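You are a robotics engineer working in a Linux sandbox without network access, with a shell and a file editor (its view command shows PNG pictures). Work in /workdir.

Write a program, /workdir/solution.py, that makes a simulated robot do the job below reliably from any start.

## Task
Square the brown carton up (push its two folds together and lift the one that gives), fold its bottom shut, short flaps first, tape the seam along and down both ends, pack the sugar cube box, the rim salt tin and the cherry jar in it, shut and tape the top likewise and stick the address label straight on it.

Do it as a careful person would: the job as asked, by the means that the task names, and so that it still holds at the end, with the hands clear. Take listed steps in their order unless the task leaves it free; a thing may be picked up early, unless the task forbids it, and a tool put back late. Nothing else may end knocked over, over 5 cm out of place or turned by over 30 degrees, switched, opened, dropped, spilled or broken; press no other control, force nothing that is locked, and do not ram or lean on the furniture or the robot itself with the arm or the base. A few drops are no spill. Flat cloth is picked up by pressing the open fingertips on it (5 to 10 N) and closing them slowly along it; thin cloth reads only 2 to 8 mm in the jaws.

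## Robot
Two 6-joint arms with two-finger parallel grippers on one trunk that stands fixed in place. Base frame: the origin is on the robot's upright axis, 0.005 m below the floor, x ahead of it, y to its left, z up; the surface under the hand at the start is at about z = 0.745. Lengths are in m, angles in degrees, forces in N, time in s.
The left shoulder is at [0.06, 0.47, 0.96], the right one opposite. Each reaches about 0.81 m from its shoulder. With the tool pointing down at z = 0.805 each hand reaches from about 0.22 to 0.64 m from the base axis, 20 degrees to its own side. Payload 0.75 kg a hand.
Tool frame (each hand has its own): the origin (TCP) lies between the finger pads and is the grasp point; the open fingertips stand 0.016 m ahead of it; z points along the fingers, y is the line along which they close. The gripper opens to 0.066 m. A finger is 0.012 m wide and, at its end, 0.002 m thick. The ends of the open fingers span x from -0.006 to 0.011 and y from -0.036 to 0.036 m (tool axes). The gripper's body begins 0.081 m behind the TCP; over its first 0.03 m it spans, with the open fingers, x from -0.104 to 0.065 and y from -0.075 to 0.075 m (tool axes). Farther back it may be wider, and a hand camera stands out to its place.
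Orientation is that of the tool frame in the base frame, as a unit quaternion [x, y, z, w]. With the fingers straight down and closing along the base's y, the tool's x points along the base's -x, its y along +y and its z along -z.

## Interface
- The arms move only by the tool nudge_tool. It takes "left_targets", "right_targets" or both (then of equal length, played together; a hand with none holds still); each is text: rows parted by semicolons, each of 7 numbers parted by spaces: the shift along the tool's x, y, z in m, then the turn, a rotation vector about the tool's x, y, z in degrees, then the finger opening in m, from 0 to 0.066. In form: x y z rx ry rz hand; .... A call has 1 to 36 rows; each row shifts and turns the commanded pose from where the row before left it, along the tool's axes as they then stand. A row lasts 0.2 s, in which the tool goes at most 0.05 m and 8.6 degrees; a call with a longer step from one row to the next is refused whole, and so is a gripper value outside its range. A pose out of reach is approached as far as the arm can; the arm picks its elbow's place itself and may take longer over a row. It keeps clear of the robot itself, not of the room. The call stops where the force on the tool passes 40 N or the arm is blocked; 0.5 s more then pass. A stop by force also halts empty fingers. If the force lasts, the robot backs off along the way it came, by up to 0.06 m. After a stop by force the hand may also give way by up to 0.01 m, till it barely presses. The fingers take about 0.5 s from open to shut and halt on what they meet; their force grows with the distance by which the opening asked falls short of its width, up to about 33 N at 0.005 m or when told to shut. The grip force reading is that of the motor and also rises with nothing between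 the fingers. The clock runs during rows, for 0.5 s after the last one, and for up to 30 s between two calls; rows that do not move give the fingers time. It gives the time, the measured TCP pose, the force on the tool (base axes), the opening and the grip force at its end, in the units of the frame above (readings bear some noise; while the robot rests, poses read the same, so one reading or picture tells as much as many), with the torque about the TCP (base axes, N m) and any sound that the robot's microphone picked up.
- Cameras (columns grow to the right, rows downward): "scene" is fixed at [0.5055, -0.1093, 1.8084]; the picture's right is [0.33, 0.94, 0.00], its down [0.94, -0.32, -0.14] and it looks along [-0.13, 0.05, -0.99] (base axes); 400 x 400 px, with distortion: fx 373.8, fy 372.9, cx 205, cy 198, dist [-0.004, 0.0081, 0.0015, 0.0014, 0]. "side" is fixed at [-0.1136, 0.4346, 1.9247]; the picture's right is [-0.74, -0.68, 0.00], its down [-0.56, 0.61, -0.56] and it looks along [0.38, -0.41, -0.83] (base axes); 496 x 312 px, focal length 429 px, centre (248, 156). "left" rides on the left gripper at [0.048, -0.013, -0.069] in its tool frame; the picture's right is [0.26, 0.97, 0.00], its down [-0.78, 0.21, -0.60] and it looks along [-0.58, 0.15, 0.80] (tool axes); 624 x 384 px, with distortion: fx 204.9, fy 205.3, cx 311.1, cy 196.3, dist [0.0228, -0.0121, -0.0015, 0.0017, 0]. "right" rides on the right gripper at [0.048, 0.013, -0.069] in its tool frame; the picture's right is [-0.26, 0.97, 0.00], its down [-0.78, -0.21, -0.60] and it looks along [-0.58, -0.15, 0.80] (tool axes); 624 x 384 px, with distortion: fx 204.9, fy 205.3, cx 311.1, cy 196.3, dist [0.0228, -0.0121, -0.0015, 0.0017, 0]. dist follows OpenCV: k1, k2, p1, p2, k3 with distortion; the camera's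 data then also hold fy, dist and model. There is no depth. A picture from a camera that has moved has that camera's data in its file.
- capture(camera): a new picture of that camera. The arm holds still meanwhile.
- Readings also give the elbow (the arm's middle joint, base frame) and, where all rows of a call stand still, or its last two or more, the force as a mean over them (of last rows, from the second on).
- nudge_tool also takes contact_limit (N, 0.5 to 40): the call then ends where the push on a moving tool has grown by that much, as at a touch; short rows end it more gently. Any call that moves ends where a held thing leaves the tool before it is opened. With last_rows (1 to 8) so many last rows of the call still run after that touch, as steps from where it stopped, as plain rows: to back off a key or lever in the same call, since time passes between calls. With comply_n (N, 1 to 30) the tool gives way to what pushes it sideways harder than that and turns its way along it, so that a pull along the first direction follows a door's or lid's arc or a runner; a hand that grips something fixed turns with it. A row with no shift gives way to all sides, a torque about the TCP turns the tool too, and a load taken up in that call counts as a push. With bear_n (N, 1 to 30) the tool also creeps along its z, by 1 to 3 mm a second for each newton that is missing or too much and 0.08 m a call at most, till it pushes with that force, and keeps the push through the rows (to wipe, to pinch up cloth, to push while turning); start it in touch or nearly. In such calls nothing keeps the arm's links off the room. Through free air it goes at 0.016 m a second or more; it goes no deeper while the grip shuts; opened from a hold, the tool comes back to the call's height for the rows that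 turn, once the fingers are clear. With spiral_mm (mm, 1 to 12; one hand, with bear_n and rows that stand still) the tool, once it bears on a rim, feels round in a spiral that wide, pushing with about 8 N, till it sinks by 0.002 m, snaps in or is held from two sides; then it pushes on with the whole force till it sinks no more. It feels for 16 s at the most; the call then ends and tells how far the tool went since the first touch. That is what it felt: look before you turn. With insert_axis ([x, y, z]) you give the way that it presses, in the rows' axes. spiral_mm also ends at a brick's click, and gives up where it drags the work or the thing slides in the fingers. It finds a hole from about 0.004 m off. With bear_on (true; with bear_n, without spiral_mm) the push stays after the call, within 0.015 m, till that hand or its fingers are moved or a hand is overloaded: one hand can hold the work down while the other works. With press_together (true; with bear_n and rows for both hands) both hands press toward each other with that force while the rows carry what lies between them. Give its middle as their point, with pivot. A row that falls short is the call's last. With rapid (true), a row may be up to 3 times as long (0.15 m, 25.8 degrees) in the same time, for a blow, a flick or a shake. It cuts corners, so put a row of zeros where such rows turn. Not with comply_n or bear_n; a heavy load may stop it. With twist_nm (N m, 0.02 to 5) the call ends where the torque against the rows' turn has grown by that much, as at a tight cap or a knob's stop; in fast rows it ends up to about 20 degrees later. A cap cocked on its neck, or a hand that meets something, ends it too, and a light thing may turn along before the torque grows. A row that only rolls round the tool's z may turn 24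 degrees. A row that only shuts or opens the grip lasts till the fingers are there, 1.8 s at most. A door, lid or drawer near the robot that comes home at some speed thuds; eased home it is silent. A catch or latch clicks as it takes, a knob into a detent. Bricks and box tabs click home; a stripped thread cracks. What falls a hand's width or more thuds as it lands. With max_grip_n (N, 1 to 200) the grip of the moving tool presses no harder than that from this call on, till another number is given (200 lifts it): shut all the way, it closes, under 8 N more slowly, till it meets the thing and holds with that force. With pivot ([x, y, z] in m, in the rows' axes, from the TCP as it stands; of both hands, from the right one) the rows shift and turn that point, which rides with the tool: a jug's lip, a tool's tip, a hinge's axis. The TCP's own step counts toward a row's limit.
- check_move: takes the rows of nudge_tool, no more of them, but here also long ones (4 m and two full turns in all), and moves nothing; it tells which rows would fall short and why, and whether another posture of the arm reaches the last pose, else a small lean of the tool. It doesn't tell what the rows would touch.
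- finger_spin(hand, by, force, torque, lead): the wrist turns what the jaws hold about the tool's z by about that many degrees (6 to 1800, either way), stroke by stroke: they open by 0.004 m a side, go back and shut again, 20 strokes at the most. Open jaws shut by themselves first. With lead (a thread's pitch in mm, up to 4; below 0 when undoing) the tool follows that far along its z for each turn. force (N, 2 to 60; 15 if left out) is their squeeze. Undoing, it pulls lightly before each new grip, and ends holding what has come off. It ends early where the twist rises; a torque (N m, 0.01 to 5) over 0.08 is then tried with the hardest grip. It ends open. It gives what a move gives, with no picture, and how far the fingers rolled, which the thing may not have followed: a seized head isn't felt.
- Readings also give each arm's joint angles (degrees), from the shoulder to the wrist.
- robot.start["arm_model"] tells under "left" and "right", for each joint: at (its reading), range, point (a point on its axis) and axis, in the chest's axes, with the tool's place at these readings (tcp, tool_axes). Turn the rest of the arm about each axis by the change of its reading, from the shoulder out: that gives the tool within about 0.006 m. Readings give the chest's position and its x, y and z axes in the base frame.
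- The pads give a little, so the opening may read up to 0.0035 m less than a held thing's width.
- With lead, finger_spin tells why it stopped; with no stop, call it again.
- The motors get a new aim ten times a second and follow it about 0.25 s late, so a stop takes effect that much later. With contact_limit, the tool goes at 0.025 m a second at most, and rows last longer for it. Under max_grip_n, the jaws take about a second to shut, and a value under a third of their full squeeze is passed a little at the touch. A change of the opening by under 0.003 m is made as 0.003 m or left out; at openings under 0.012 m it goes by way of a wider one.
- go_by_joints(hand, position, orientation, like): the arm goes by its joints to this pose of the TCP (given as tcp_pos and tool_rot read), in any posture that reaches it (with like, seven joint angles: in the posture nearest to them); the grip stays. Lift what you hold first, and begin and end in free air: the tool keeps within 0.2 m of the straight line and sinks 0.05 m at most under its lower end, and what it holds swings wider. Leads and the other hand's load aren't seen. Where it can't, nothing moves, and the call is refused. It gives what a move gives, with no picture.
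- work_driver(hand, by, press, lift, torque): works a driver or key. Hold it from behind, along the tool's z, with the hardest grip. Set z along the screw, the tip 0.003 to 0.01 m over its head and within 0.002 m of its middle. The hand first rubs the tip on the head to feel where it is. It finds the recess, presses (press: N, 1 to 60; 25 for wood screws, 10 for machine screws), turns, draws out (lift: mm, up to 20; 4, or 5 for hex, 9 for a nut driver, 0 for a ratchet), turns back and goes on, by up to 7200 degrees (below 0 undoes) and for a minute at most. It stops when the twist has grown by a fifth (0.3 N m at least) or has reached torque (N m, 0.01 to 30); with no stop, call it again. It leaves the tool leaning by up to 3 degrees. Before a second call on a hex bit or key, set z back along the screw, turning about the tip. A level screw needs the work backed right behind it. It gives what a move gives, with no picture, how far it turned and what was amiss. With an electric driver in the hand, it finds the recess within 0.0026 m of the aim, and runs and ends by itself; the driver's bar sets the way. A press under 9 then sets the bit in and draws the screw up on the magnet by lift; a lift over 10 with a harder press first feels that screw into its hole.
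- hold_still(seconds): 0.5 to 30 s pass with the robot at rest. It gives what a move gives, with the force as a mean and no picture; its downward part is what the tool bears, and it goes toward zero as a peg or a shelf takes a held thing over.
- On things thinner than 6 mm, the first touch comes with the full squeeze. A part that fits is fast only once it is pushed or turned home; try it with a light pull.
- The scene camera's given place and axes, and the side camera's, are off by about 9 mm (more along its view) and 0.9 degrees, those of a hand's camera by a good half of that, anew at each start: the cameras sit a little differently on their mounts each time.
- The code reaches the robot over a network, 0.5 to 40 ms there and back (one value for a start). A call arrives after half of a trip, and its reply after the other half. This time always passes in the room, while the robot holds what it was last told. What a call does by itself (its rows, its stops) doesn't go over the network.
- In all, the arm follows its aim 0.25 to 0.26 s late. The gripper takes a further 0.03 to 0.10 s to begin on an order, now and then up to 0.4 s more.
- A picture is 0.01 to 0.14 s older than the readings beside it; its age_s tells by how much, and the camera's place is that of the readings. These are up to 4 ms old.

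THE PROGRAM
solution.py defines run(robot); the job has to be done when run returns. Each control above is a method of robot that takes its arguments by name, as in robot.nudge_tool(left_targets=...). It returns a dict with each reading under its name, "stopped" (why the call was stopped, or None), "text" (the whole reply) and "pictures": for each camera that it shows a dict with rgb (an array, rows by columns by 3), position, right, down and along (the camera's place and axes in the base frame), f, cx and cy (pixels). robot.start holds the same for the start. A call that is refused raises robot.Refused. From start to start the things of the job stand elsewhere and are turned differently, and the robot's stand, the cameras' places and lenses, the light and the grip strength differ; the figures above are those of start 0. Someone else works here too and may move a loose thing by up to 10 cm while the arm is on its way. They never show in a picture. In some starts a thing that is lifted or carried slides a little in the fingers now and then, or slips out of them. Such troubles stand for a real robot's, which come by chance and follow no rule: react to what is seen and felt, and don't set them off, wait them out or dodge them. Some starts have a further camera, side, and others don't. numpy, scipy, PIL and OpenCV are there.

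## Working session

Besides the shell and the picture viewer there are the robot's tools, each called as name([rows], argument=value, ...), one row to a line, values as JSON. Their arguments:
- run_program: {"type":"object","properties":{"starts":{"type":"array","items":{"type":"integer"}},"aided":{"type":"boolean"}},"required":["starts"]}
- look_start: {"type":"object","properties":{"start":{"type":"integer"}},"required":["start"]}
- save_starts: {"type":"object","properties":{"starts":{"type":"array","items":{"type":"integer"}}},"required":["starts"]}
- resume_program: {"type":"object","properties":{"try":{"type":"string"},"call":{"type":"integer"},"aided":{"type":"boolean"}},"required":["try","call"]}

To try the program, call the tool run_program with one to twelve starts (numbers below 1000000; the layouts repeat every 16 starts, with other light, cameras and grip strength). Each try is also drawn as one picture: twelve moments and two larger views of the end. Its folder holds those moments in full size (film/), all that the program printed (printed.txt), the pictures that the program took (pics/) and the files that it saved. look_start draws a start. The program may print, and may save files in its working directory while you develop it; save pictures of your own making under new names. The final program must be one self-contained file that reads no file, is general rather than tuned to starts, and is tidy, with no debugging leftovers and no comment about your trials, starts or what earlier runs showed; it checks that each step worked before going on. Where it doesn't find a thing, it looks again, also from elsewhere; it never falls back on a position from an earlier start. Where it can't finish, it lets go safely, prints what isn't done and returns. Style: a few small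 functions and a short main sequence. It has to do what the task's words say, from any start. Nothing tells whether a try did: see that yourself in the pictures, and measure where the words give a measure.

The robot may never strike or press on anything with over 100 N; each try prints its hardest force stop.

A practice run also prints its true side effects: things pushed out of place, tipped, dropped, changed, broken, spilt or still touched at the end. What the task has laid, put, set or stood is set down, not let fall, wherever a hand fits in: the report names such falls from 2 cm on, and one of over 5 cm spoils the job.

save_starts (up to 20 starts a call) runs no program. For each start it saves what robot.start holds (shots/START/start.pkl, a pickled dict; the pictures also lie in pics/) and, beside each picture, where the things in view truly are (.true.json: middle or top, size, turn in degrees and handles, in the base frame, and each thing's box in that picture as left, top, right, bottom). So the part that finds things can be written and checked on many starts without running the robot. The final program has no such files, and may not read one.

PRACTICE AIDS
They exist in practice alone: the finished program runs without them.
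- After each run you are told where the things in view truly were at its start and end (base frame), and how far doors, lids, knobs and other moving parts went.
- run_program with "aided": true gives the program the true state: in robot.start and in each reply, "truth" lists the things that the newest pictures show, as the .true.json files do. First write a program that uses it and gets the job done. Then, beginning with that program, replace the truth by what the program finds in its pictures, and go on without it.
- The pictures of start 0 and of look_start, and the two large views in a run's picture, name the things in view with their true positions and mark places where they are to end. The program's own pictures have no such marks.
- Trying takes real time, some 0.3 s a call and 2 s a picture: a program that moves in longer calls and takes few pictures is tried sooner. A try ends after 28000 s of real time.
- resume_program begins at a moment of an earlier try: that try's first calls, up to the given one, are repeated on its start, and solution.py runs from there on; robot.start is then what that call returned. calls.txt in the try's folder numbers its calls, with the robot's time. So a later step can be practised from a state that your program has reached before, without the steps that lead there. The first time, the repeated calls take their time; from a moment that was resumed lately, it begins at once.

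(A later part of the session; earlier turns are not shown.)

```bash
cd /workdir && cat src/50_tape.py src/45_flaps.py src/90_main.py
```

```text
# ---------------------------------------------------------------- the tape gun

GUN_GRASP = tips([-0.034, -0.019, 0.0186], 0, 56, 180)
GUN_HANG = turn(Y, -21, (-0.033, 0, 0.022)) @ GUN_GRASP
GUN_BALLS = np.array([(0.01, 0, 0.029, 0), (-0.14, -0.019, 0.029, 0.018), (-0.1, -0.019, 0.029, 0.018), (0.11, -0.025, 0.029, 0.028),
                      (0.14, -0.051, 0.012, 0.013), (0.14, -0.051, 0.046, 0.013),
                      *((*point, 0.031) for point in ring(0.027, 0.029, 0.033, 0.008, 6))])
GUN_LOAD = 0.42, np.c_[apply(inverse(GUN_HANG), GUN_BALLS[:, :3]), GUN_BALLS[:, 3]]
ROLLER, ON_WALL, ON_TOP = shift(0.14, -0.051, 0.029), LONG + 0.0125, SHUT + 0.012


def shove_gun(rig, gun, end, roll):
    """Slides the tape gun over the table by its handle."""
    right, grasp = rig.right, tips([-0.052, -0.019, 0.018], 0, 90, roll)
    rig.stand(apply(end, [(0.033, 0.008, 0), (-0.06, 0, 0)]))
    rig.fill(apply(end, gun.points))
    right.grip = 0.05
    rig.enter({right: [shift(z=0.15) @ gun.pose @ grasp, gun.pose @ grasp, end @ grasp]})
    rig.confirm(right, gun)
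    rig.move({right: [gun.pose @ shift(z=0.05) @ grasp, gun.pose @ grasp]})
    rig.jaws(right, 0)
    rig.holds(right, 0.015, 0.028, gun.name)
    rig.move({right: [between(gun.pose, end, share) @ grasp for share in (0.5, 1)]}, step=0.008, degrees=2)
    rig.jaws(right, 0.05)
    rig.move({right: [shift(z=0.15) @ end @ grasp]}, step=0.02)


def take_gun(rig, gun):
    """Lifts the tape gun by its handle. It swings down in the fingers until it rests against the hand."""
    right = rig.right
    right.grip = 0.045
    rig.enter({right: [gun.pose @ shift(-0.03, 0, 0.15) @ GUN_GRASP, gun.pose @ GUN_GRASP]})
    rig.confirm(right, gun)
    rig.move({right: [gun.pose @ shift(z=0.07) @ GUN_GRASP, gun.pose @ GUN_GRASP]})
    rig.jaws(right, 0)
    rig.holds(right, 0.015, 0.028, gun.name)
    right.load = GUN_LOAD
    rig.move({right: [gun.pose @ shift(z=0.09) @ GUN_GRASP]}, step=0.008)
    rig.holds(right, 0.015, 0.028, gun.name)


def lay_gun(rig, gun):
    right = rig.right
    rig.enter({right: [gun.pose @ shift(z=0.22) @ GUN_GRASP, gun.pose @ GUN_GRASP]})
    rig.move({right: [gun.pose @ shift(z=0.09) @ GUN_GRASP]}, step=0.02)
    rig.move({right: [gun.pose @ GUN_GRASP]}, step=0.006)
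    right.load = NO_LOAD
    rig.jaws(right, 0.045)
    rig.move({right: [gun.pose @ shift(z=0.1) @ GUN_GRASP]}, step=0.02)


def bring_gun(cell, ends):
    """Slides the tape gun to the first of these places where the hand can take it."""
    gun = cell.things["gun"]

    def free_the_gun(rig, end, roll):
        if not np.allclose(end, gun.pose):
            shove_gun(rig, gun, end, roll)
        take_gun(rig, gun.at(end))

    end, roll = choose(cell, free_the_gun, itertools.product(ends, [0]), cell.besides(gun))
    if not np.allclose(end, gun.pose):
        shove_gun(cell, gun, end, roll)
        gun.pose = end
        cell.confirm(cell.right, gun)


def free_gun(cell):
    bring_gun(cell, around(cell.things["gun"].pose, span(0.2, 0.02), (0, 0.03), (0, -20, 20, -40, 40)))


def roller_at(frame, x, z, angle, push_x=0.0, push_z=0.0):
    """The hand's pose that has the gun's roller at (x, z) of the carton with its handle at an angle from the way it goes,
    allowing for how the grip gives under the roller's push."""
    handle = -heading(0, angle)
    roller = shift(x, 0, z)
    roller[:3, :3] = np.column_stack([-handle, np.cross(Y, handle), -Y])
    hand, push = roller @ inverse(ROLLER) @ GUN_HANG, np.array([push_x, 0, push_z])
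    pads = apply(hand, (0, 0, 0.012))
    return frame @ shift(*0.002 * push) @ turn(hand[:3, 0], 20 * np.cross(roller[:3, 3] - pads, push) @ hand[:3, 0], pads) @ hand


def run_tape(rig, frame, angle, aside):
    """Rolls tape up the far end wall, along the seam and down the near one, and cuts it, while the left hand holds the carton."""
    left, right = rig.arms
    strokes = [[roller_at(frame, *stage) for stage in stroke] for stroke in (
        [(0.16, 0.12, 100), (0.155, 0.012, angle), (ON_WALL, 0.012, angle)],
        [(ON_WALL, 0.012, angle, -4.5), (ON_WALL, 0.048, angle, -4.5), (ON_WALL, ON_TOP, angle - 8, -3),
         (0.095, ON_TOP, 84, 0, -7), (0.06, ON_TOP, 80, 0, -7)],
        [(-0.122, ON_TOP, 80, 0, -7), (-0.122, ON_TOP, 78), (-0.13, ON_TOP, 45), (-0.141, 0.064, 25), (-0.142, 0.04, 22),
         (-ON_WALL, 0.04, 22, 4.5), (-ON_WALL, 0.015, 22, 4.5)],
        [(-0.142, 0.015, 40), (-0.15, 0, 65), (-0.165, -0.015, 75)])]
    away = frame @ shift(*-0.075 * heading(-aside)) @ inverse(frame) @ strokes[-1][-1]
    rig.enter({right: sum(strokes, [])})
    rig.move({right: strokes[0]})
    rig.bear(left, 18)
    rig.move({right: strokes[1]}, step=0.005, degrees=2.5)
    peek(rig, "far", left, right)
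    rig.bear(left, 0)
    left.grip, beside = 0.0, frame @ tips([-0.03, 0.066, 0.06], -35, 32, -30)
    rig.move({left: [shift(z=0.025) @ left.aim, shift(z=0.02) @ beside, beside]})
    rig.bear(left, 22)
    rig.move({right: strokes[2]}, step=0.005, degrees=2.5)
    peek(rig, "near", left, right)
    rig.move({right: [*strokes[3], away, shift(z=0.12) @ away]}, step=0.006, degrees=3)
    rig.bear(left, 0)
    rig.move({left: [shift(z=0.05) @ beside]})
    peek(rig, "cut")


# ---------------------------------------------------------------- folding the flaps

def on_flap(inward, angle, reach, along, gap):
    """A point a gap outside the flap that folds along `inward`, when that is folded by an angle."""
    cos, sin = np.cos(np.radians(angle)), np.sin(np.radians(angle))
    hinge = -inward * (0.122, 0.087, 0) + Z * (0.056 if inward[1] else 0.0515) + along * np.abs(np.cross(Z, inward))
    return hinge + reach * (sin * inward + cos * Z) + gap * (sin * Z - cos * inward)


def crease_short_flaps(rig, frame, fold, roll):
    """Folds both short flaps in by an angle and lets them spring back. With a roll, the right hand pushes with a pad."""
    left, right = rig.arms
    left.grip, right.grip = OPEN, 0.05 if roll else 0.0
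    stages = [(0, 0.022), *((angle, 0) for angle in (*range(0, fold, 10), fold, fold, *range(fold, fold // 3, -12)))]

    def right_tips(angle, gap):
        side = 0.002 if roll else np.interp(angle, (0, 90), (0.012, 0.003))
        return tips(on_flap(-X, angle, np.interp(angle, (0, 60), (0.068, 0.061)), 0, gap + side), 0, 90, roll)

    routes = {left: [frame @ tips(on_flap(X, angle, 0.064, 0, gap + 0.003), 0, np.interp(angle, (0, 70), (15, 55))) for angle, gap in stages],
              right: [frame @ shift(-right.grip / 2) @ right_tips(*stage) for stage in stages]}
    rig.enter(routes)
    rig.move({arm: route[:fold // 10 + 3] for arm, route in routes.items()}, step=0.008)
    peek(rig, "crease", *rig.arms)
    rig.move({arm: route[fold // 10 + 3:] for arm, route in routes.items()}, step=0.008)
    rig.move({left: [shift(z=0.01) @ left.aim @ shift(z=-0.06)], right: [shift(z=0.07) @ right.aim]}, step=0.02)


def fold_long_flaps(rig, frame):
    """Folds the long flaps over the short ones, which the right hand holds down meanwhile. The left hand stays on them."""
    left, right = rig.arms
    height = frame[2, 3] + 0.19
    pinch = [frame @ shift(x, 0.087, 0.056) @ turn(X, angle) @ tips([0, 0, 0.06], 0, 12)
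             for x, angle in ((-0.17, 0), *((-0.09, angle) for angle in range(0, 71, 10)))]
    wedge = [frame @ shift(0.065, y, z) @ turn(X, 30) @ tips([0, 0, 0], 0, 51, -90) @ shift(y=0.019)
             for y, z in ((0.027, 0.19), (0.027, 0.047), (0.013, 0.097), (0.013, 0.19))]
    front = [frame @ tips(on_flap(Y, angle, np.interp(angle, (40, 70), (0.071, 0.062)), np.interp(angle, (70, 80), (-0.07, 0.05)), gap),
                          90, np.interp(angle, (0, 60, 80, 90), (45, 60, 60, 80)))
             for angle, gap in ((0, 0.04), *((angle, 0.002) for angle in range(0, 91, 10)))]
    back = [frame @ tips(on_flap(-Y, angle, 0.065, -0.048, gap), -28, 40) @ shift(y=-0.034)
            for angle, gap in ((25, 0.03), *((angle, 0.004) for angle in range(30, 91, 10)))]
    left.grip, right.grip = 0.05, 0.036
    rig.enter({left: pinch}, height - 0.09)
    rig.move({left: pinch[1:2]})
    rig.jaws(left, 0)
    rig.holds(left, 0.0005, 0.008, "flap")
    peek(rig, "pinch %.4f" % left.width, left)
    rig.enter({right: wedge}, height)
    rig.move({right: [between(*wedge[:2], 0.85)]})
    peek(rig, "wedge", right)
    rig.move({right: wedge[1:2]})
    peek(rig, "wedge", right)
    rig.move({left: pinch[1:6]}, step=0.008, degrees=4)
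    peek(rig, "roll", left)
    rig.move({right: wedge[2:]})
    peek(rig, "out", left)
    rig.move({left: pinch[6:]}, step=0.008, degrees=4)
    right.grip = 0.03
    rig.enter({right: front}, height)
    rig.move({right: front})
    peek(rig, "front", left, right)
    rig.jaws(left, 0.02)
    rig.move({left: [left.aim @ shift(z=-0.07)]})
    left.grip = OPEN
    rig.enter({left: back}, height)
    rig.move({left: back})
    rig.bear(left, 8)
    rig.rise(right)


def bring_carton(cell, yaws, work):
    """Slides the carton to the handiest place at one of these angles where there is room for some work on it."""
    carton, things = cell.carton, cell.besides(cell.carton)

    def ways(end):
        return itertools.product([carton], [end], (15, 35))

    def work_on_the_carton(rig, end):
        rig.fill(apply(end, carton.points))
        work(rig, carton.at(end))
        rehearse(cell, slide, ways(end), things)

    end, = choose(cell, work_on_the_carton, zip(work_places(carton, yaws)), things)
    perform(cell, slide, ways(end), things)
    carton.pose = end
    return cell.locate(carton)


def seal(cell):
    """Shuts and tapes the carton's upper end."""
    def close(rig, carton):
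        fold_long_flaps(rig, carton.frame)
        rig.right.load = GUN_LOAD
        run_tape(rig, carton.frame, 106, 50)

    for fold, rolls in ((30, (90, -90)), (110, [0])):
        perform(cell, crease_short_flaps, itertools.product([cell.carton.frame], [fold], rolls), cell.besides(cell.carton))
        cell.locate(cell.carton)
    bring_carton(cell, (-42, -52, -32, -62), close)
    save(cell, "placed%d" % (cell.carton.ends[0] < 0.1))
    shut_and_tape(cell)


def shut_and_tape(cell):
    carton, gun = cell.carton, cell.things["gun"]
    fold_long_flaps(cell, carton.frame)
    carton = cell.locate(Carton(carton.pose, 0, carton.ends[0], SHUT), arms=[cell.right])
    save(cell, "shut%d" % (carton.ends[0] < 0.1))
    tape(cell)


def tape(cell):
    carton, gun = cell.carton, cell.things["gun"]
    take_gun(cell, gun)
    perform(cell, run_tape, itertools.product([carton.frame], (118, 106), (0, 50)), cell.besides(carton, gun))
    cell.rise(cell.left)
    lay_gun(cell, gun)
    cell.locate(carton)


# ---------------------------------------------------------------- the job

def stand_on_end(cell):
    tumble(cell, tumbles(cell.carton, [0], [(0.012, 0.03)]))


def turn_upright(cell):
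    def ways(carton):
        return [(carton, Carton(carton.pose, roll, *carton.ends), (0, -0.027), 180, 0.02) for roll in (180, -180)]

    def room_to_roll(rig, carton):
        rig.leave(rehearse(cell, roll_over, ways(carton), cell.besides(cell.carton), rig.least)[1])

    tumble(cell, ways(bring_carton(cell, (-72, -82, -62, -92, -102), room_to_roll)))
    cell.carton = Carton(cell.carton.pose, 0, SHUT, UNFOLDED)
```

```bash
cd /workdir && cat src/20_view.py src/22_things.py src/25_eyes.py src/28_cell.py
```

```text
# ---------------------------------------------------------------- cameras

class Camera:
    """A camera, its seat (on the tool, or in the room if it has no arm) and the tone in which it shows card."""

    def __init__(self, name, start, arm=None):
        data = start["pictures"][name]
        self.name, self.arm, self.card = name, arm, None
        self.focal = np.array([data["f"], data.get("fy", data["f"])])
        self.centre = np.array([data["cx"], data["cy"]]) - 0.5
        self.dist = np.array(data.get("dist", np.zeros(5)), float)
        self.seat = shift(*data["position"])
        self.seat[:3, :3] = Rotation.from_matrix(np.column_stack([data["right"], data["down"], data["along"]])).as_matrix()
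        if arm:
            self.seat = inverse(arm.pose) @ self.seat

    def look(self, robot):
        return View(self, robot.capture(camera=self.name)["pictures"][self.name]["rgb"])


class View:
    """One picture, as logarithms of its colours, and the place it was taken from."""

    def __init__(self, camera, rgb):
        self.camera = camera
        self.tone = np.log(cv2.GaussianBlur(rgb.astype(np.float32), (0, 0), 0.8) + 6)
        self.reading = camera.arm and camera.arm.reading
        self.settle()

    def settle(self):
        """Places the view by what is now known about its camera and arm."""
        arm = self.camera.arm
        self.pose = arm.fk(self.reading + arm.offset) @ self.camera.seat if arm else self.camera.seat

    @cached_property
    def card(self):
        """How much each pixel looks like card; what looks like the robot stays unknown."""
        relative = self.tone - self.camera.card
        card = np.clip(1 + (relative[..., 0] - relative[..., 2]) / 0.36, -0.1, 1.1)
        dark = ((relative[..., 0] < -0.55) & (card < 0.45)).astype(np.uint8)
        card[cv2.dilate(cv2.erode(dark, np.ones((5, 5))), np.ones((9, 9))) > 0] = np.nan
        return card

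    def project(self, points):
        x, y, z = np.moveaxis((points - self.pose[:3, 3]) @ self.pose[:3, :3], -1, 0)
        x, y = np.where(z > 0.01, (x, y), 9) / np.maximum(z, 0.01)
        k1, k2, p1, p2, k3 = self.camera.dist
        r = np.minimum(x * x + y * y, 4)
        gain = 1 + r * (k1 + r * (k2 + r * k3)) + 2 * np.clip(p1 * y + p2 * x, -0.1, 0.1)
        return np.stack([x * gain + p2 * r, y * gain + p1 * r], -1) * self.camera.focal + self.camera.centre


def sample(image, pixels):
    """The image's values at any array of pixels; not a number outside it."""
    flat = np.clip(pixels, -9, 9999).astype(np.float32).reshape(-1, pixels.shape[-2], 2)
    values = cv2.remap(image, flat, None, cv2.INTER_LINEAR, borderValue=(np.nan,) * 4)
    return values.reshape(pixels.shape[:-1] + image.shape[2:])


def outline(view, corners):
    """Points along the silhouette of a convex body, as mixes of its corners, with their outward normals."""
    rays = corners - view.pose[:3, 3]
    ahead = unit(np.sum(rays / np.linalg.norm(rays, axis=1)[:, None], 0))
    across = np.linalg.svd([ahead])[2][1:]
    ring = cv2.convexHull((rays @ across.T / np.maximum(rays @ ahead, 1e-3)[:, None]).astype(np.float32), returnPoints=False)[:, 0]
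    single, mixes, steps = np.eye(len(corners)), [], []
    for a, b in zip(ring, np.roll(ring, 1)):
        for share in np.linspace(0.05, 0.95, int(np.linalg.norm(corners[a] - corners[b]) / 0.012)):
            mixes.append(single[a] + share * (single[b] - single[a]))
            steps.append(0.001 * unit(corners[b] - corners[a]))
    points = np.array(mixes) @ corners
    pixels = view.project(points)
    normals = (view.project(points + steps) - pixels)[:, ::-1] * (1, -1)
    outward = pixels - view.project(0.99 * points + 0.01 * corners.mean(0))
    normals *= (np.sign(np.sum(normals * outward, 1)) / (np.linalg.norm(normals, axis=1) + 1e-9))[:, None]
    return np.array(mixes), pixels, normals


def card_edges(view, corners, reach):
    """Where the card ends in a picture, within `reach` pixels of the body's expected silhouette."""
    mixes, pixels, normals = outline(view, corners)
    steps = np.arange(-reach - 3, reach + 3.1, 0.5)
    profiles = sample(view.card, pixels[:, None] + normals[:, None] * steps[:, None])
    falls = np.nan_to_num(sliding_window_view(profiles, 13, axis=1) @ np.sign(np.arange(6, -7, -1)) / 6)
    best = np.argmax(falls - 0.15 * np.abs(steps[6:-6]) / max(reach, 10), 1)
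    seen = falls.max(1) > 0.5
    return mixes[seen], (pixels + normals * steps[6:-6][best, None])[seen], normals[seen]


def fit_edges(views, body, spread, reaches, further=list):
    """Fits the numbers that `body` turns into corners to the card's edges. Gives them, and how many edge points agree."""
    guess = np.zeros(len(spread))
    for reach in reaches:
        found = [card_edges(view, body(guess * spread), reach) for view in views]

        def misses(trial):
            corners = body(trial * spread)
            return [np.sum((view.project(mixes @ corners) - pixels) * normals, 1)
                    for view, (mixes, pixels, normals) in zip(views, found)]

        def costs(trial):
            miss = np.hstack(misses(trial)) / max(0.7, reach / 6)
            return np.r_[np.sign(miss) * np.sqrt(np.log1p(miss ** 2)), trial, further()]

        guess = least_squares(costs, guess, max_nfev=8).x
    return guess * spread, np.sum(np.abs(np.hstack(misses(guess))) < 2)


# ---------------------------------------------------------------- finding things by their looks

WARM, RED, GREEN, YELLOW, BRIGHT = np.array([[1, 0, -1], [1, -1, 0], [-1, 1, 0], [0, 1, -1], [0, 1, 0]], np.float32)


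def ring(radius, z, x=0.0, y=0.0, count=16):
    angles = np.arange(count) * 2 * np.pi / count
    return np.c_[x + radius * np.cos(angles), y + radius * np.sin(angles), np.full(count, z)]


def line(x0, x1, y, z, count=8):
    return np.linspace((x0, y, z), (x1, y, z), count)


def border(x0, x1, y0, y1, z, gap):
    """Points just inside the sides of a level rectangle, and points just outside them."""
    xs, ys = np.linspace(x0, x1, 7)[1:-1], np.linspace(y0, y1, 7)[1:-1]
    return [np.array([(x, y, z) for x in xs for y in (y0 - out, y1 + out)] + [(x, y, z) for y in ys for x in (x0 - out, x1 + out)])
            for out in (-gap, gap)]


def likeness(views, marks, spots, floor):
    """How well the best views show a thing at each spot (x, y, yaw), from 0 to 1.

    A mark is two rows of points on the thing, the colour in which the first should exceed the second
    (None: any), and by how much."""
    cos, sin = np.cos(np.radians(spots[:, 2:])), np.sin(np.radians(spots[:, 2:]))
    scores = np.ones((len(views), len(spots)))
    for score, view in zip(scores, views):
        alive = np.arange(len(spots))
        for inner, outer, colour, contrast in marks:
            x, y, z = np.r_[inner, outer].T
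            for i in np.array_split(alive, 1 + len(alive) // 2000) if len(alive) else []:
                points = [spots[i, :1] + cos[i] * x - sin[i] * y, spots[i, 1:2] + sin[i] * x + cos[i] * y, floor + z + 0 * cos[i]]
                tones = sample(view.tone, view.project(np.stack(points, -1)))
                step = np.nan_to_num(tones[:, :len(inner)] - tones[:, len(inner):])
                step = np.abs(step).max(-1) if colour is None else step @ colour
                score[i] *= np.tanh(np.maximum(1.25 * step / contrast - 0.25, 0)).mean(1)
            alive = np.flatnonzero(score)
    return np.sort(scores ** (1 / len(marks)), 0)[-3:].mean(0)


def search(views, marks, floor, xs, ys, yaws):
    """The pose at which a thing shows best in a region, and its likeness there. The first two marks guide the search."""
    spots = grid(xs, ys, yaws)
    scores = likeness(views, marks[:2], spots, floor)
    around = grid(*[(axis[1] - axis[0]) * np.array([-1, 0, 1]) if len(axis) > 1 else [0] for axis in (xs, ys, yaws)])
    for keep, scale in ((400, 0.33), (40, 0.33), (20, 0.2), (10, 0.12), (5, 0.07), (3, 0.04)):
        spots = (spots[np.argsort(scores)[-keep:], None] + scale * around).reshape(-1, 3)
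        scores = likeness(views, marks, spots, floor)
    x, y, yaw = spots[np.argmax(scores)]
    return place(x, y, floor, yaw), scores.max()


# ---------------------------------------------------------------- the things of the job

LONG, WIDE, SHUT, UNFOLDED = 0.124, 0.089, 0.0585, 0.142
FLAT = np.array([(side * x, y, z) for side in (-1, 1) for x, y, z in (
    (0.141, 0.118, 0), (0.141, 0.118, 0.004), (0.137, 0.118, 0.007), (0.141, -0.052, 0.012),
    (0.141, -0.288, 0.013), (0.137, -0.288, 0.007), (0.141, -0.119, 0))])


class Thing:
    """Something on the table: its looks, the boxes that hold it, and its level pose once that is known."""

    def __init__(self, name, marks, boxes, pitch, yaws=(0,)):
        self.name, self.marks, self.boxes, self.pitch, self.yaws = name, marks, np.array(boxes), pitch, np.array(yaws)
        self.pose = None

    @property
    def points(self):
        return np.vstack([grid(*np.linspace(*box, 4).T) for box in self.boxes])

    def at(self, pose):
        """The same thing, imagined elsewhere."""
        other = copy.copy(self)
        other.pose = pose
        return other

    def spot(self, views, near, reach):
        """Looks for the thing within some reach of a point of the table. False if the views do not show it there."""
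        steps = span(reach, self.pitch)
        pose, score = search(views, self.marks, near[2], near[0] + steps, near[1] + steps, self.yaws)
        if score > 0.3:
            self.pose = pose
        return score > 0.3


class Carton(Thing):
    """The squared carton. In its own frame x runs along the seams and z toward the flaps that are next to shut;
    its ends lie `below` and `above` its middle, and it is rolled about x."""

    def __init__(self, pose, roll, below, above):
        self.roll, self.ends, self.skew = roll, (below, above), 0.0
        own = np.r_[grid((-LONG, LONG), (-0.084, 0.084), (0.004 - below, above - 0.004)), grid((-0.119, 0.119), (-WIDE, WIDE), (-below, above))]
        self.stance = shift(z=-apply(turn(X, roll), own)[:, 2].min()) @ turn(X, roll)
        self.corners, self.shear = apply(self.stance, own), np.outer(own[:, 1], X)
        super().__init__("carton", None, [[self.corners.min(0), self.corners.max(0)]], None)
        self.pose = pose

    @property
    def frame(self):
        return self.pose @ self.stance


def known_things():
    drawings = [(u, v, 0) for v, row in ((0.225, (-0.14, -0.043, 0.055, 0.153)), (0.135, (-0.143, -0.045, 0.055)), (0.062, (-0.085, 0.103)))
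                for u in row]
    board = shift(-0.0965) @ turn(Y, -62) @ turn(Z, -90)
    text, handle = line(-0.027, 0.027, 0.0085, 0.034), line(-0.145, -0.04, -0.019, 0.045)
    things = {
        "flat": Thing("flat carton", [(*border(-0.142, 0.142, -0.29, 0.12, 0, gap), WARM, 0.25) for gap in (0.045, 0.02)],
                      [[(-0.142, -0.29, 0), (0.142, 0.12, 0.013)]], 0.02, range(-48, 49, 8)),
        "sugar": Thing("sugar cube box",
                       [(text, text + 0.011 * Y, RED, 0.12), (text, text - 0.011 * Y, RED, 0.12),
                        (line(-0.04, 0.04, -0.005, 0.034), line(-0.04, 0.04, -0.0105, 0.034), BRIGHT, 0.15),
                        (*border(-0.045, 0.045, -0.025, 0.025, 0.034, 0.003), None, 0.15)],
                       [[(-0.045, -0.025, 0), (0.045, 0.025, 0.034)]], 0.007, range(0, 360, 15)),
        "tin": Thing("rim salt tin",
                     [(ring(0.027, 0.017), ring(0.045, 0), GREEN, 0.25), (ring(0.027, 0.017), ring(0.008, 0.034), GREEN, 0.25),
                      (ring(0.024, 0.034), ring(0.03, 0.034), None, 0.25)],
                     [[(-0.027, -0.027, 0), (0.027, 0.027, 0.034)]], 0.008),
        "jar": Thing("cherry jar",
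                     [(ring(0.008, 0.06), ring(0.042, 0.06), YELLOW, 0.5), (ring(0.016, 0.06), ring(0.034, 0.055), YELLOW, 0.5),
                      (ring(0.0205, 0.06), ring(0.0275, 0.056), YELLOW, 0.5)],
                     [[(-0.025, -0.025, 0), (0.025, 0.025, 0.06)]], 0.008),
        "feeder": Thing("label feeder",
                        [(grid([-0.005, 0.02, 0.04], [-0.027, 0.027], [0.075]), grid([-0.005, 0.02, 0.04], [-0.049, 0.049], [0.075]), BRIGHT, 0.8),
                         (grid([0.04], [-0.027, 0, 0.027], [0.075]), grid([0.071], [-0.045, 0, 0.045], [0.075]), BRIGHT, 0.8),
                         (*border(-0.057, 0.057, -0.038, 0.038, 0.075, 0.003), BRIGHT, 0.7)],
                        [[(-0.033, -0.06, 0), (0.085, 0.06, 0.075)], [(-0.057, -0.038, 0.07), (0, 0.038, 0.075)]], 0.01, range(-90, 91, 10)),
        "gun": Thing("tape gun",
                     [(ring(0.018, 0.054, 0.036, 0.008), ring(0.075, 0.054, 0.036, 0.008), RED, 0.35),
                      (np.r_[handle, handle], np.r_[handle - 0.035 * Y, handle + 0.035 * Y], RED, 0.35),
                      (ring(0.033, 0.054, 0.036, 0.008), ring(0.042, 0.054, 0.036, 0.008), RED - YELLOW, 0.5),
                      (np.r_[handle - 0.007 * Y, handle + 0.007 * Y], np.r_[handle - 0.015 * Y, handle + 0.015 * Y], None, 0.4)],
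                     [[(-0.154, -0.03, 0), (-0.02, -0.008, 0.045)], [(-0.022, -0.047, 0), (0.088, 0.063, 0.058)],
                      [(0.07, -0.063, 0), (0.154, 0.01, 0.058)]], 0.015, range(-90, 91, 8)),
        "leaflet": Thing("leaflet", [(apply(board, drawings), apply(board @ shift(*off), drawings), WARM, 0.3)
                                     for off in ((-0.045, 0.04), (0.045, -0.045), (0.05, 0.03), (-0.05, -0.035))],
                         [[(-0.0965 + 0.0235 * i, -0.21, 0), (0.0965, 0.21, 0.0442 * (i + 1))] for i in range(6)], 0.02, range(-40, 41, 8))}
    things["flat"].corners, things["flat"].shear = FLAT, 0 * FLAT
    return things


# ---------------------------------------------------------------- the survey

SURVEY = [((0.37, 0.12, 1.1, -90, 90, -60), (0.42, -0.34, 1.11, -40, 50, 30)),
          ((0.3, 0.06, 1.03, -30, 80, -30), (0.43, -0.46, 1.0, 0, 100, 90)),
          ((0.26, 0.21, 1.02, -50, 90, -60), (0.28, -0.28, 0.99, 20, 90, 30)),
          ((0.27, 0.08, 1.03, -30, 30, 90), (0.31, -0.31, 1.0, 0, 60, -30)),
          ((0.39, 0.23, 1.09, -40, 100, 60), (0.41, -0.37, 0.99, -10, 30, -90)),
          ((0.26, 0.07, 0.96, -70, 80, 90), (0.44, -0.33, 1.06, 50, 100, -60)),
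          ((0.43, 0.02, 0.97, -70, 50, 60), (0.28, -0.44, 1.0, 90, 30, 90)),
          ((0.38, 0.23, 0.98, -70, 50, -30), (0.26, -0.53, 1.06, 20, 50, 0))]
FINGER_CORNERS = np.array([(0.0067, -0.0339, 0.016), (0.0067, 0.0339, 0.016)])


def finger_corners(views):
    """The pixels at which a hand's camera shows the far corners of its open fingertips."""
    view = views[0]
    brightest = np.exp(np.max([view.tone[..., 0] for view in views], 0))
    hand = view.pose @ inverse(view.camera.seat)
    corners = []
    for corner in FINGER_CORNERS:
        expected, beyond = view.project(apply(hand, [corner, corner * (1.07, 0.99, 1.06)]))
        pixels = (expected + grid(np.arange(-36, 37), np.arange(-36, 37))).astype(int)
        values = brightest[pixels[:, 1], pixels[:, 0]]
        dark = pixels[values < np.percentile(values, [1, 80]) @ (0.6, 0.4)]
        ahead = dark @ unit(beyond - expected)
        corners.append(dark[ahead > ahead.max() - 1].mean(0))
    return np.array(corners)


def calibrate(views, rough):
    """Learns the errors of all cameras and joints from the flat carton's outline. Gives its exact place."""
    albums = {view.camera: [other for other in views if other.camera is view.camera] for view in views}
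    inside = apply(rough, grid(np.linspace(-0.11, 0.11, 12), np.linspace(-0.25, 0.08, 16), [0]))
    for camera, album in albums.items():
        tones = np.vstack([sample(view.tone, view.project(inside)) for view in album])
        camera.card = np.median(tones[tones @ WARM > 0.38], 0)
    seats = {camera: camera.seat for camera in albums}
    fingers = {album[0]: finger_corners(album) for camera, album in albums.items() if camera.arm}

    def body(numbers):
        for camera, errors in zip(albums, numbers[4:].reshape(-1, 12)):
            camera.seat = seats[camera] @ twist(errors[:6])
            if camera.arm:
                camera.arm.offset = errors[6:]
        for view in views:
            view.settle()
        return apply(rough @ place(*numbers[:4]), FLAT)

    def finger_misses():
        return 3 * np.ravel([view.project(apply(view.pose @ inverse(view.camera.seat), FINGER_CORNERS)) - pixels
                             for view, pixels in fingers.items()])

    on_arm = (0.008, 0.008, 0.012, 0.012, 0.012, 0.012, 0.02, 0.012, 0.012, 0.06, 0.03, 0.03)
    fixed = (0.008, 0.008, 0.015, 0.02, 0.02, 0.02, 0, 0, 0, 0, 0, 0)
    spread = np.hstack([(0.1, 0.1, 0.005, 20)] + [on_arm if camera.arm else fixed for camera in albums])
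    numbers, _ = fit_edges(views, body, spread, (36, 24, 14, 8, 5, 4), finger_misses)
    body(numbers)
    return rough @ place(*numbers[:4])


class Cell(Rig):
    """The robot with its cameras and what it knows of its table."""

    def __init__(self, robot):
        super().__init__(robot)
        self.cameras = {arm: Camera(arm.side if arm else "scene", robot.start, arm) for arm in (*self.arms, None)}
        self.things = known_things()
        self.carton = self.things.pop("flat")
        self.table = self.gun_home = None

    def besides(self, *things):
        return [thing for thing in (self.carton, *self.things.values()) if thing not in things]

    def fill(self, points):
        """Tells a rehearsal that something will pass through these points."""

    def stand(self, points):
        """Tells a rehearsal that these points need the table under them."""

    def holds(self, arm, low, high, name):
        require(low < arm.width < high, "the hand does not hold the " + name)

    def feel(self, steps, count, give):
        """Moves hands on by small steps until something holds them back by `give`."""
        least = np.inf
        for _ in range(count):
            self.move({arm: [shift(*step) @ arm.aim] for arm, step in steps.items()})
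            lag = sum((arm.aim - arm.pose)[:3, 3] @ unit(step) for arm, step in steps.items())
            least = min(least, lag)
            if lag > least + give:
                return
        raise Failed("the fingers met nothing")

    def touch_table(self, arm):
        """Corrects an arm's height by touching the table."""
        lever = np.linalg.norm((arm.aim[:3, 3] - arm.shoulder)[:2])
        self.feel({arm: -0.004 * lever * Z}, 20, 0.007 * lever)
        corners = apply(arm.pose, grid((-0.006, 0.006), (-arm.grip / 2, arm.grip / 2), [0.016]))
        error = corners[:, 2].min() - self.carton.pose[2, 3]
        require(error < 0.006, "the fingers do not get down to the table")
        arm.shoulder, arm.sent, arm.goal = arm.shoulder - error * Z, shift(z=-error) @ arm.sent, arm.reading

    def look(self, *arms):
        self.wait()
        return [self.cameras[arm].look(self.robot) for arm in arms]

    def watch(self, arms, point, distance, swerve=0):
        """Turns empty hands toward a point from some distance."""
        self.rise(*arms)
        for arm in arms:
            arm.grip = OPEN
        self.enter({arm: [viewpoint(arm, point, distance, swerve)] for arm in arms})

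    def confirm(self, arm, thing):
        """Takes a last look at a thing under the hand. Fails, after finding it anew, if it has been moved."""
        before = thing.pose
        views = self.look(arm)
        if thing.spot(views, before[:3, 3], 0.03) and apart(before, thing.pose)[0] < 0.018:
            return
        for swerve in (-25, 0, 25):
            self.watch([arm], before[:3, 3], 0.36, swerve)
            views += self.look(arm)
        require(thing.spot(views + self.look(None), before[:3, 3], 0.2), "the %s is not to be seen" % thing.name)
        raise Failed("the %s has been moved" % thing.name)

    def locate(self, *shapes, arms=None):
        """Finds the carton near where it should be, in the one of these shapes that fits best."""
        arms, views = arms or self.arms, []
        for swerve in (0, 25, -25):
            self.watch(arms, apply(shapes[0].pose, 0.06 * Z), 0.37, swerve)
            views += self.look(*arms, None)
            fits = [fit_carton(views, shape) for shape in shapes]
            best = np.argmax([hits for *_, hits in fits])
            if fits[best][2] > 50:
                self.carton = shapes[best]
                self.carton.pose, self.carton.skew, _ = fits[best]
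                return self.carton
        raise Failed("the carton is not to be seen")


def viewpoint(arm, point, distance, swerve):
    """A pose within easy reach in which the hand points at a point."""
    bearing = np.degrees(np.arctan2(*(point - arm.shoulder)[1::-1])) + swerve
    for dip in (62, 52, 72, 44, 82, 36, 92):
        pose = tool(point, bearing, dip) @ shift(0.12 * distance, 0, -distance)
        if any(arm.leeway([q]) > 0.01 and (arm.chain(q)[1][3] - arm.shoulder) @ heading(bearing) > 0.1 for q in arm.postures(pose)):
            break
    return pose


def fit_carton(views, carton):
    """The carton's pose and skew in degrees as the views show it, and how many points of its outline agree."""
    poses = around(carton.pose, span(0.12, 0.015), span(0.12, 0.015), span(28, 7))
    corners, scores = np.array([apply(pose, carton.corners) for pose in poses]), np.zeros(len(poses))
    for view in views:
        mixes, _, normals = outline(view, corners[0])
        pixels = view.project(mixes @ corners)
        for gap in (0.008, 0.02):
            step = normals * gap * view.camera.focal / np.linalg.norm(mixes @ corners[0] - view.pose[:3, 3], axis=1)[:, None]
            inner, outer = (sample(view.card, pixels + side * step) for side in (-1, 1))
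            scores += np.nansum(inner - outer, 1) + np.nansum(np.minimum(inner - 0.7, 0), 1)
    rough = poses[np.argmax(scores)]

    def body(numbers):
        x, y, yaw, skew = numbers
        return apply(rough @ place(x, y, 0, yaw), carton.corners + np.radians(skew) * carton.shear)

    (x, y, yaw, skew), hits = fit_edges(views, body, np.array([0.02, 0.02, 8, 5]), (14, 8, 5, 4))
    return rough @ place(x, y, 0, yaw), skew, hits


def survey(cell):
    """Looks over the whole table, calibrates the robot and finds everything."""
    for arm in cell.arms:
        cell.resync(arm)
    cell.rise(*cell.arms)
    views = []
    for i, pair in enumerate(SURVEY):
        cell.swing({arm: arm.postures(tool(view[:3], *view[3:]))[0] for arm, view in zip(cell.arms, pair)})
        views += cell.look(*cell.arms, *[None] * (i % 6 == 1))
    flat = cell.carton
    require(flat.spot(views, (0.38, -0.16, 0.74), 0.24), "the carton is not to be seen")
    flat.pose = calibrate(views, flat.pose)
    for name, thing in cell.things.items():
        x, y = {"gun": (0.45, -0.58), "leaflet": (0.7, -0.25)}.get(name, (0.45, 0.18))
        require(thing.spot(views, (x, y, flat.pose[2, 3]), 0.32), "the %s is not to be seen" % thing.name)
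    feet = [apply(thing.pose, thing.points * (0.8 if thing is flat else 1)) for thing in cell.besides()]
    cell.table = cv2.convexHull(np.vstack(feet)[:, :2].astype(np.float32))
    cell.gun_home = cell.things["gun"].pose
```

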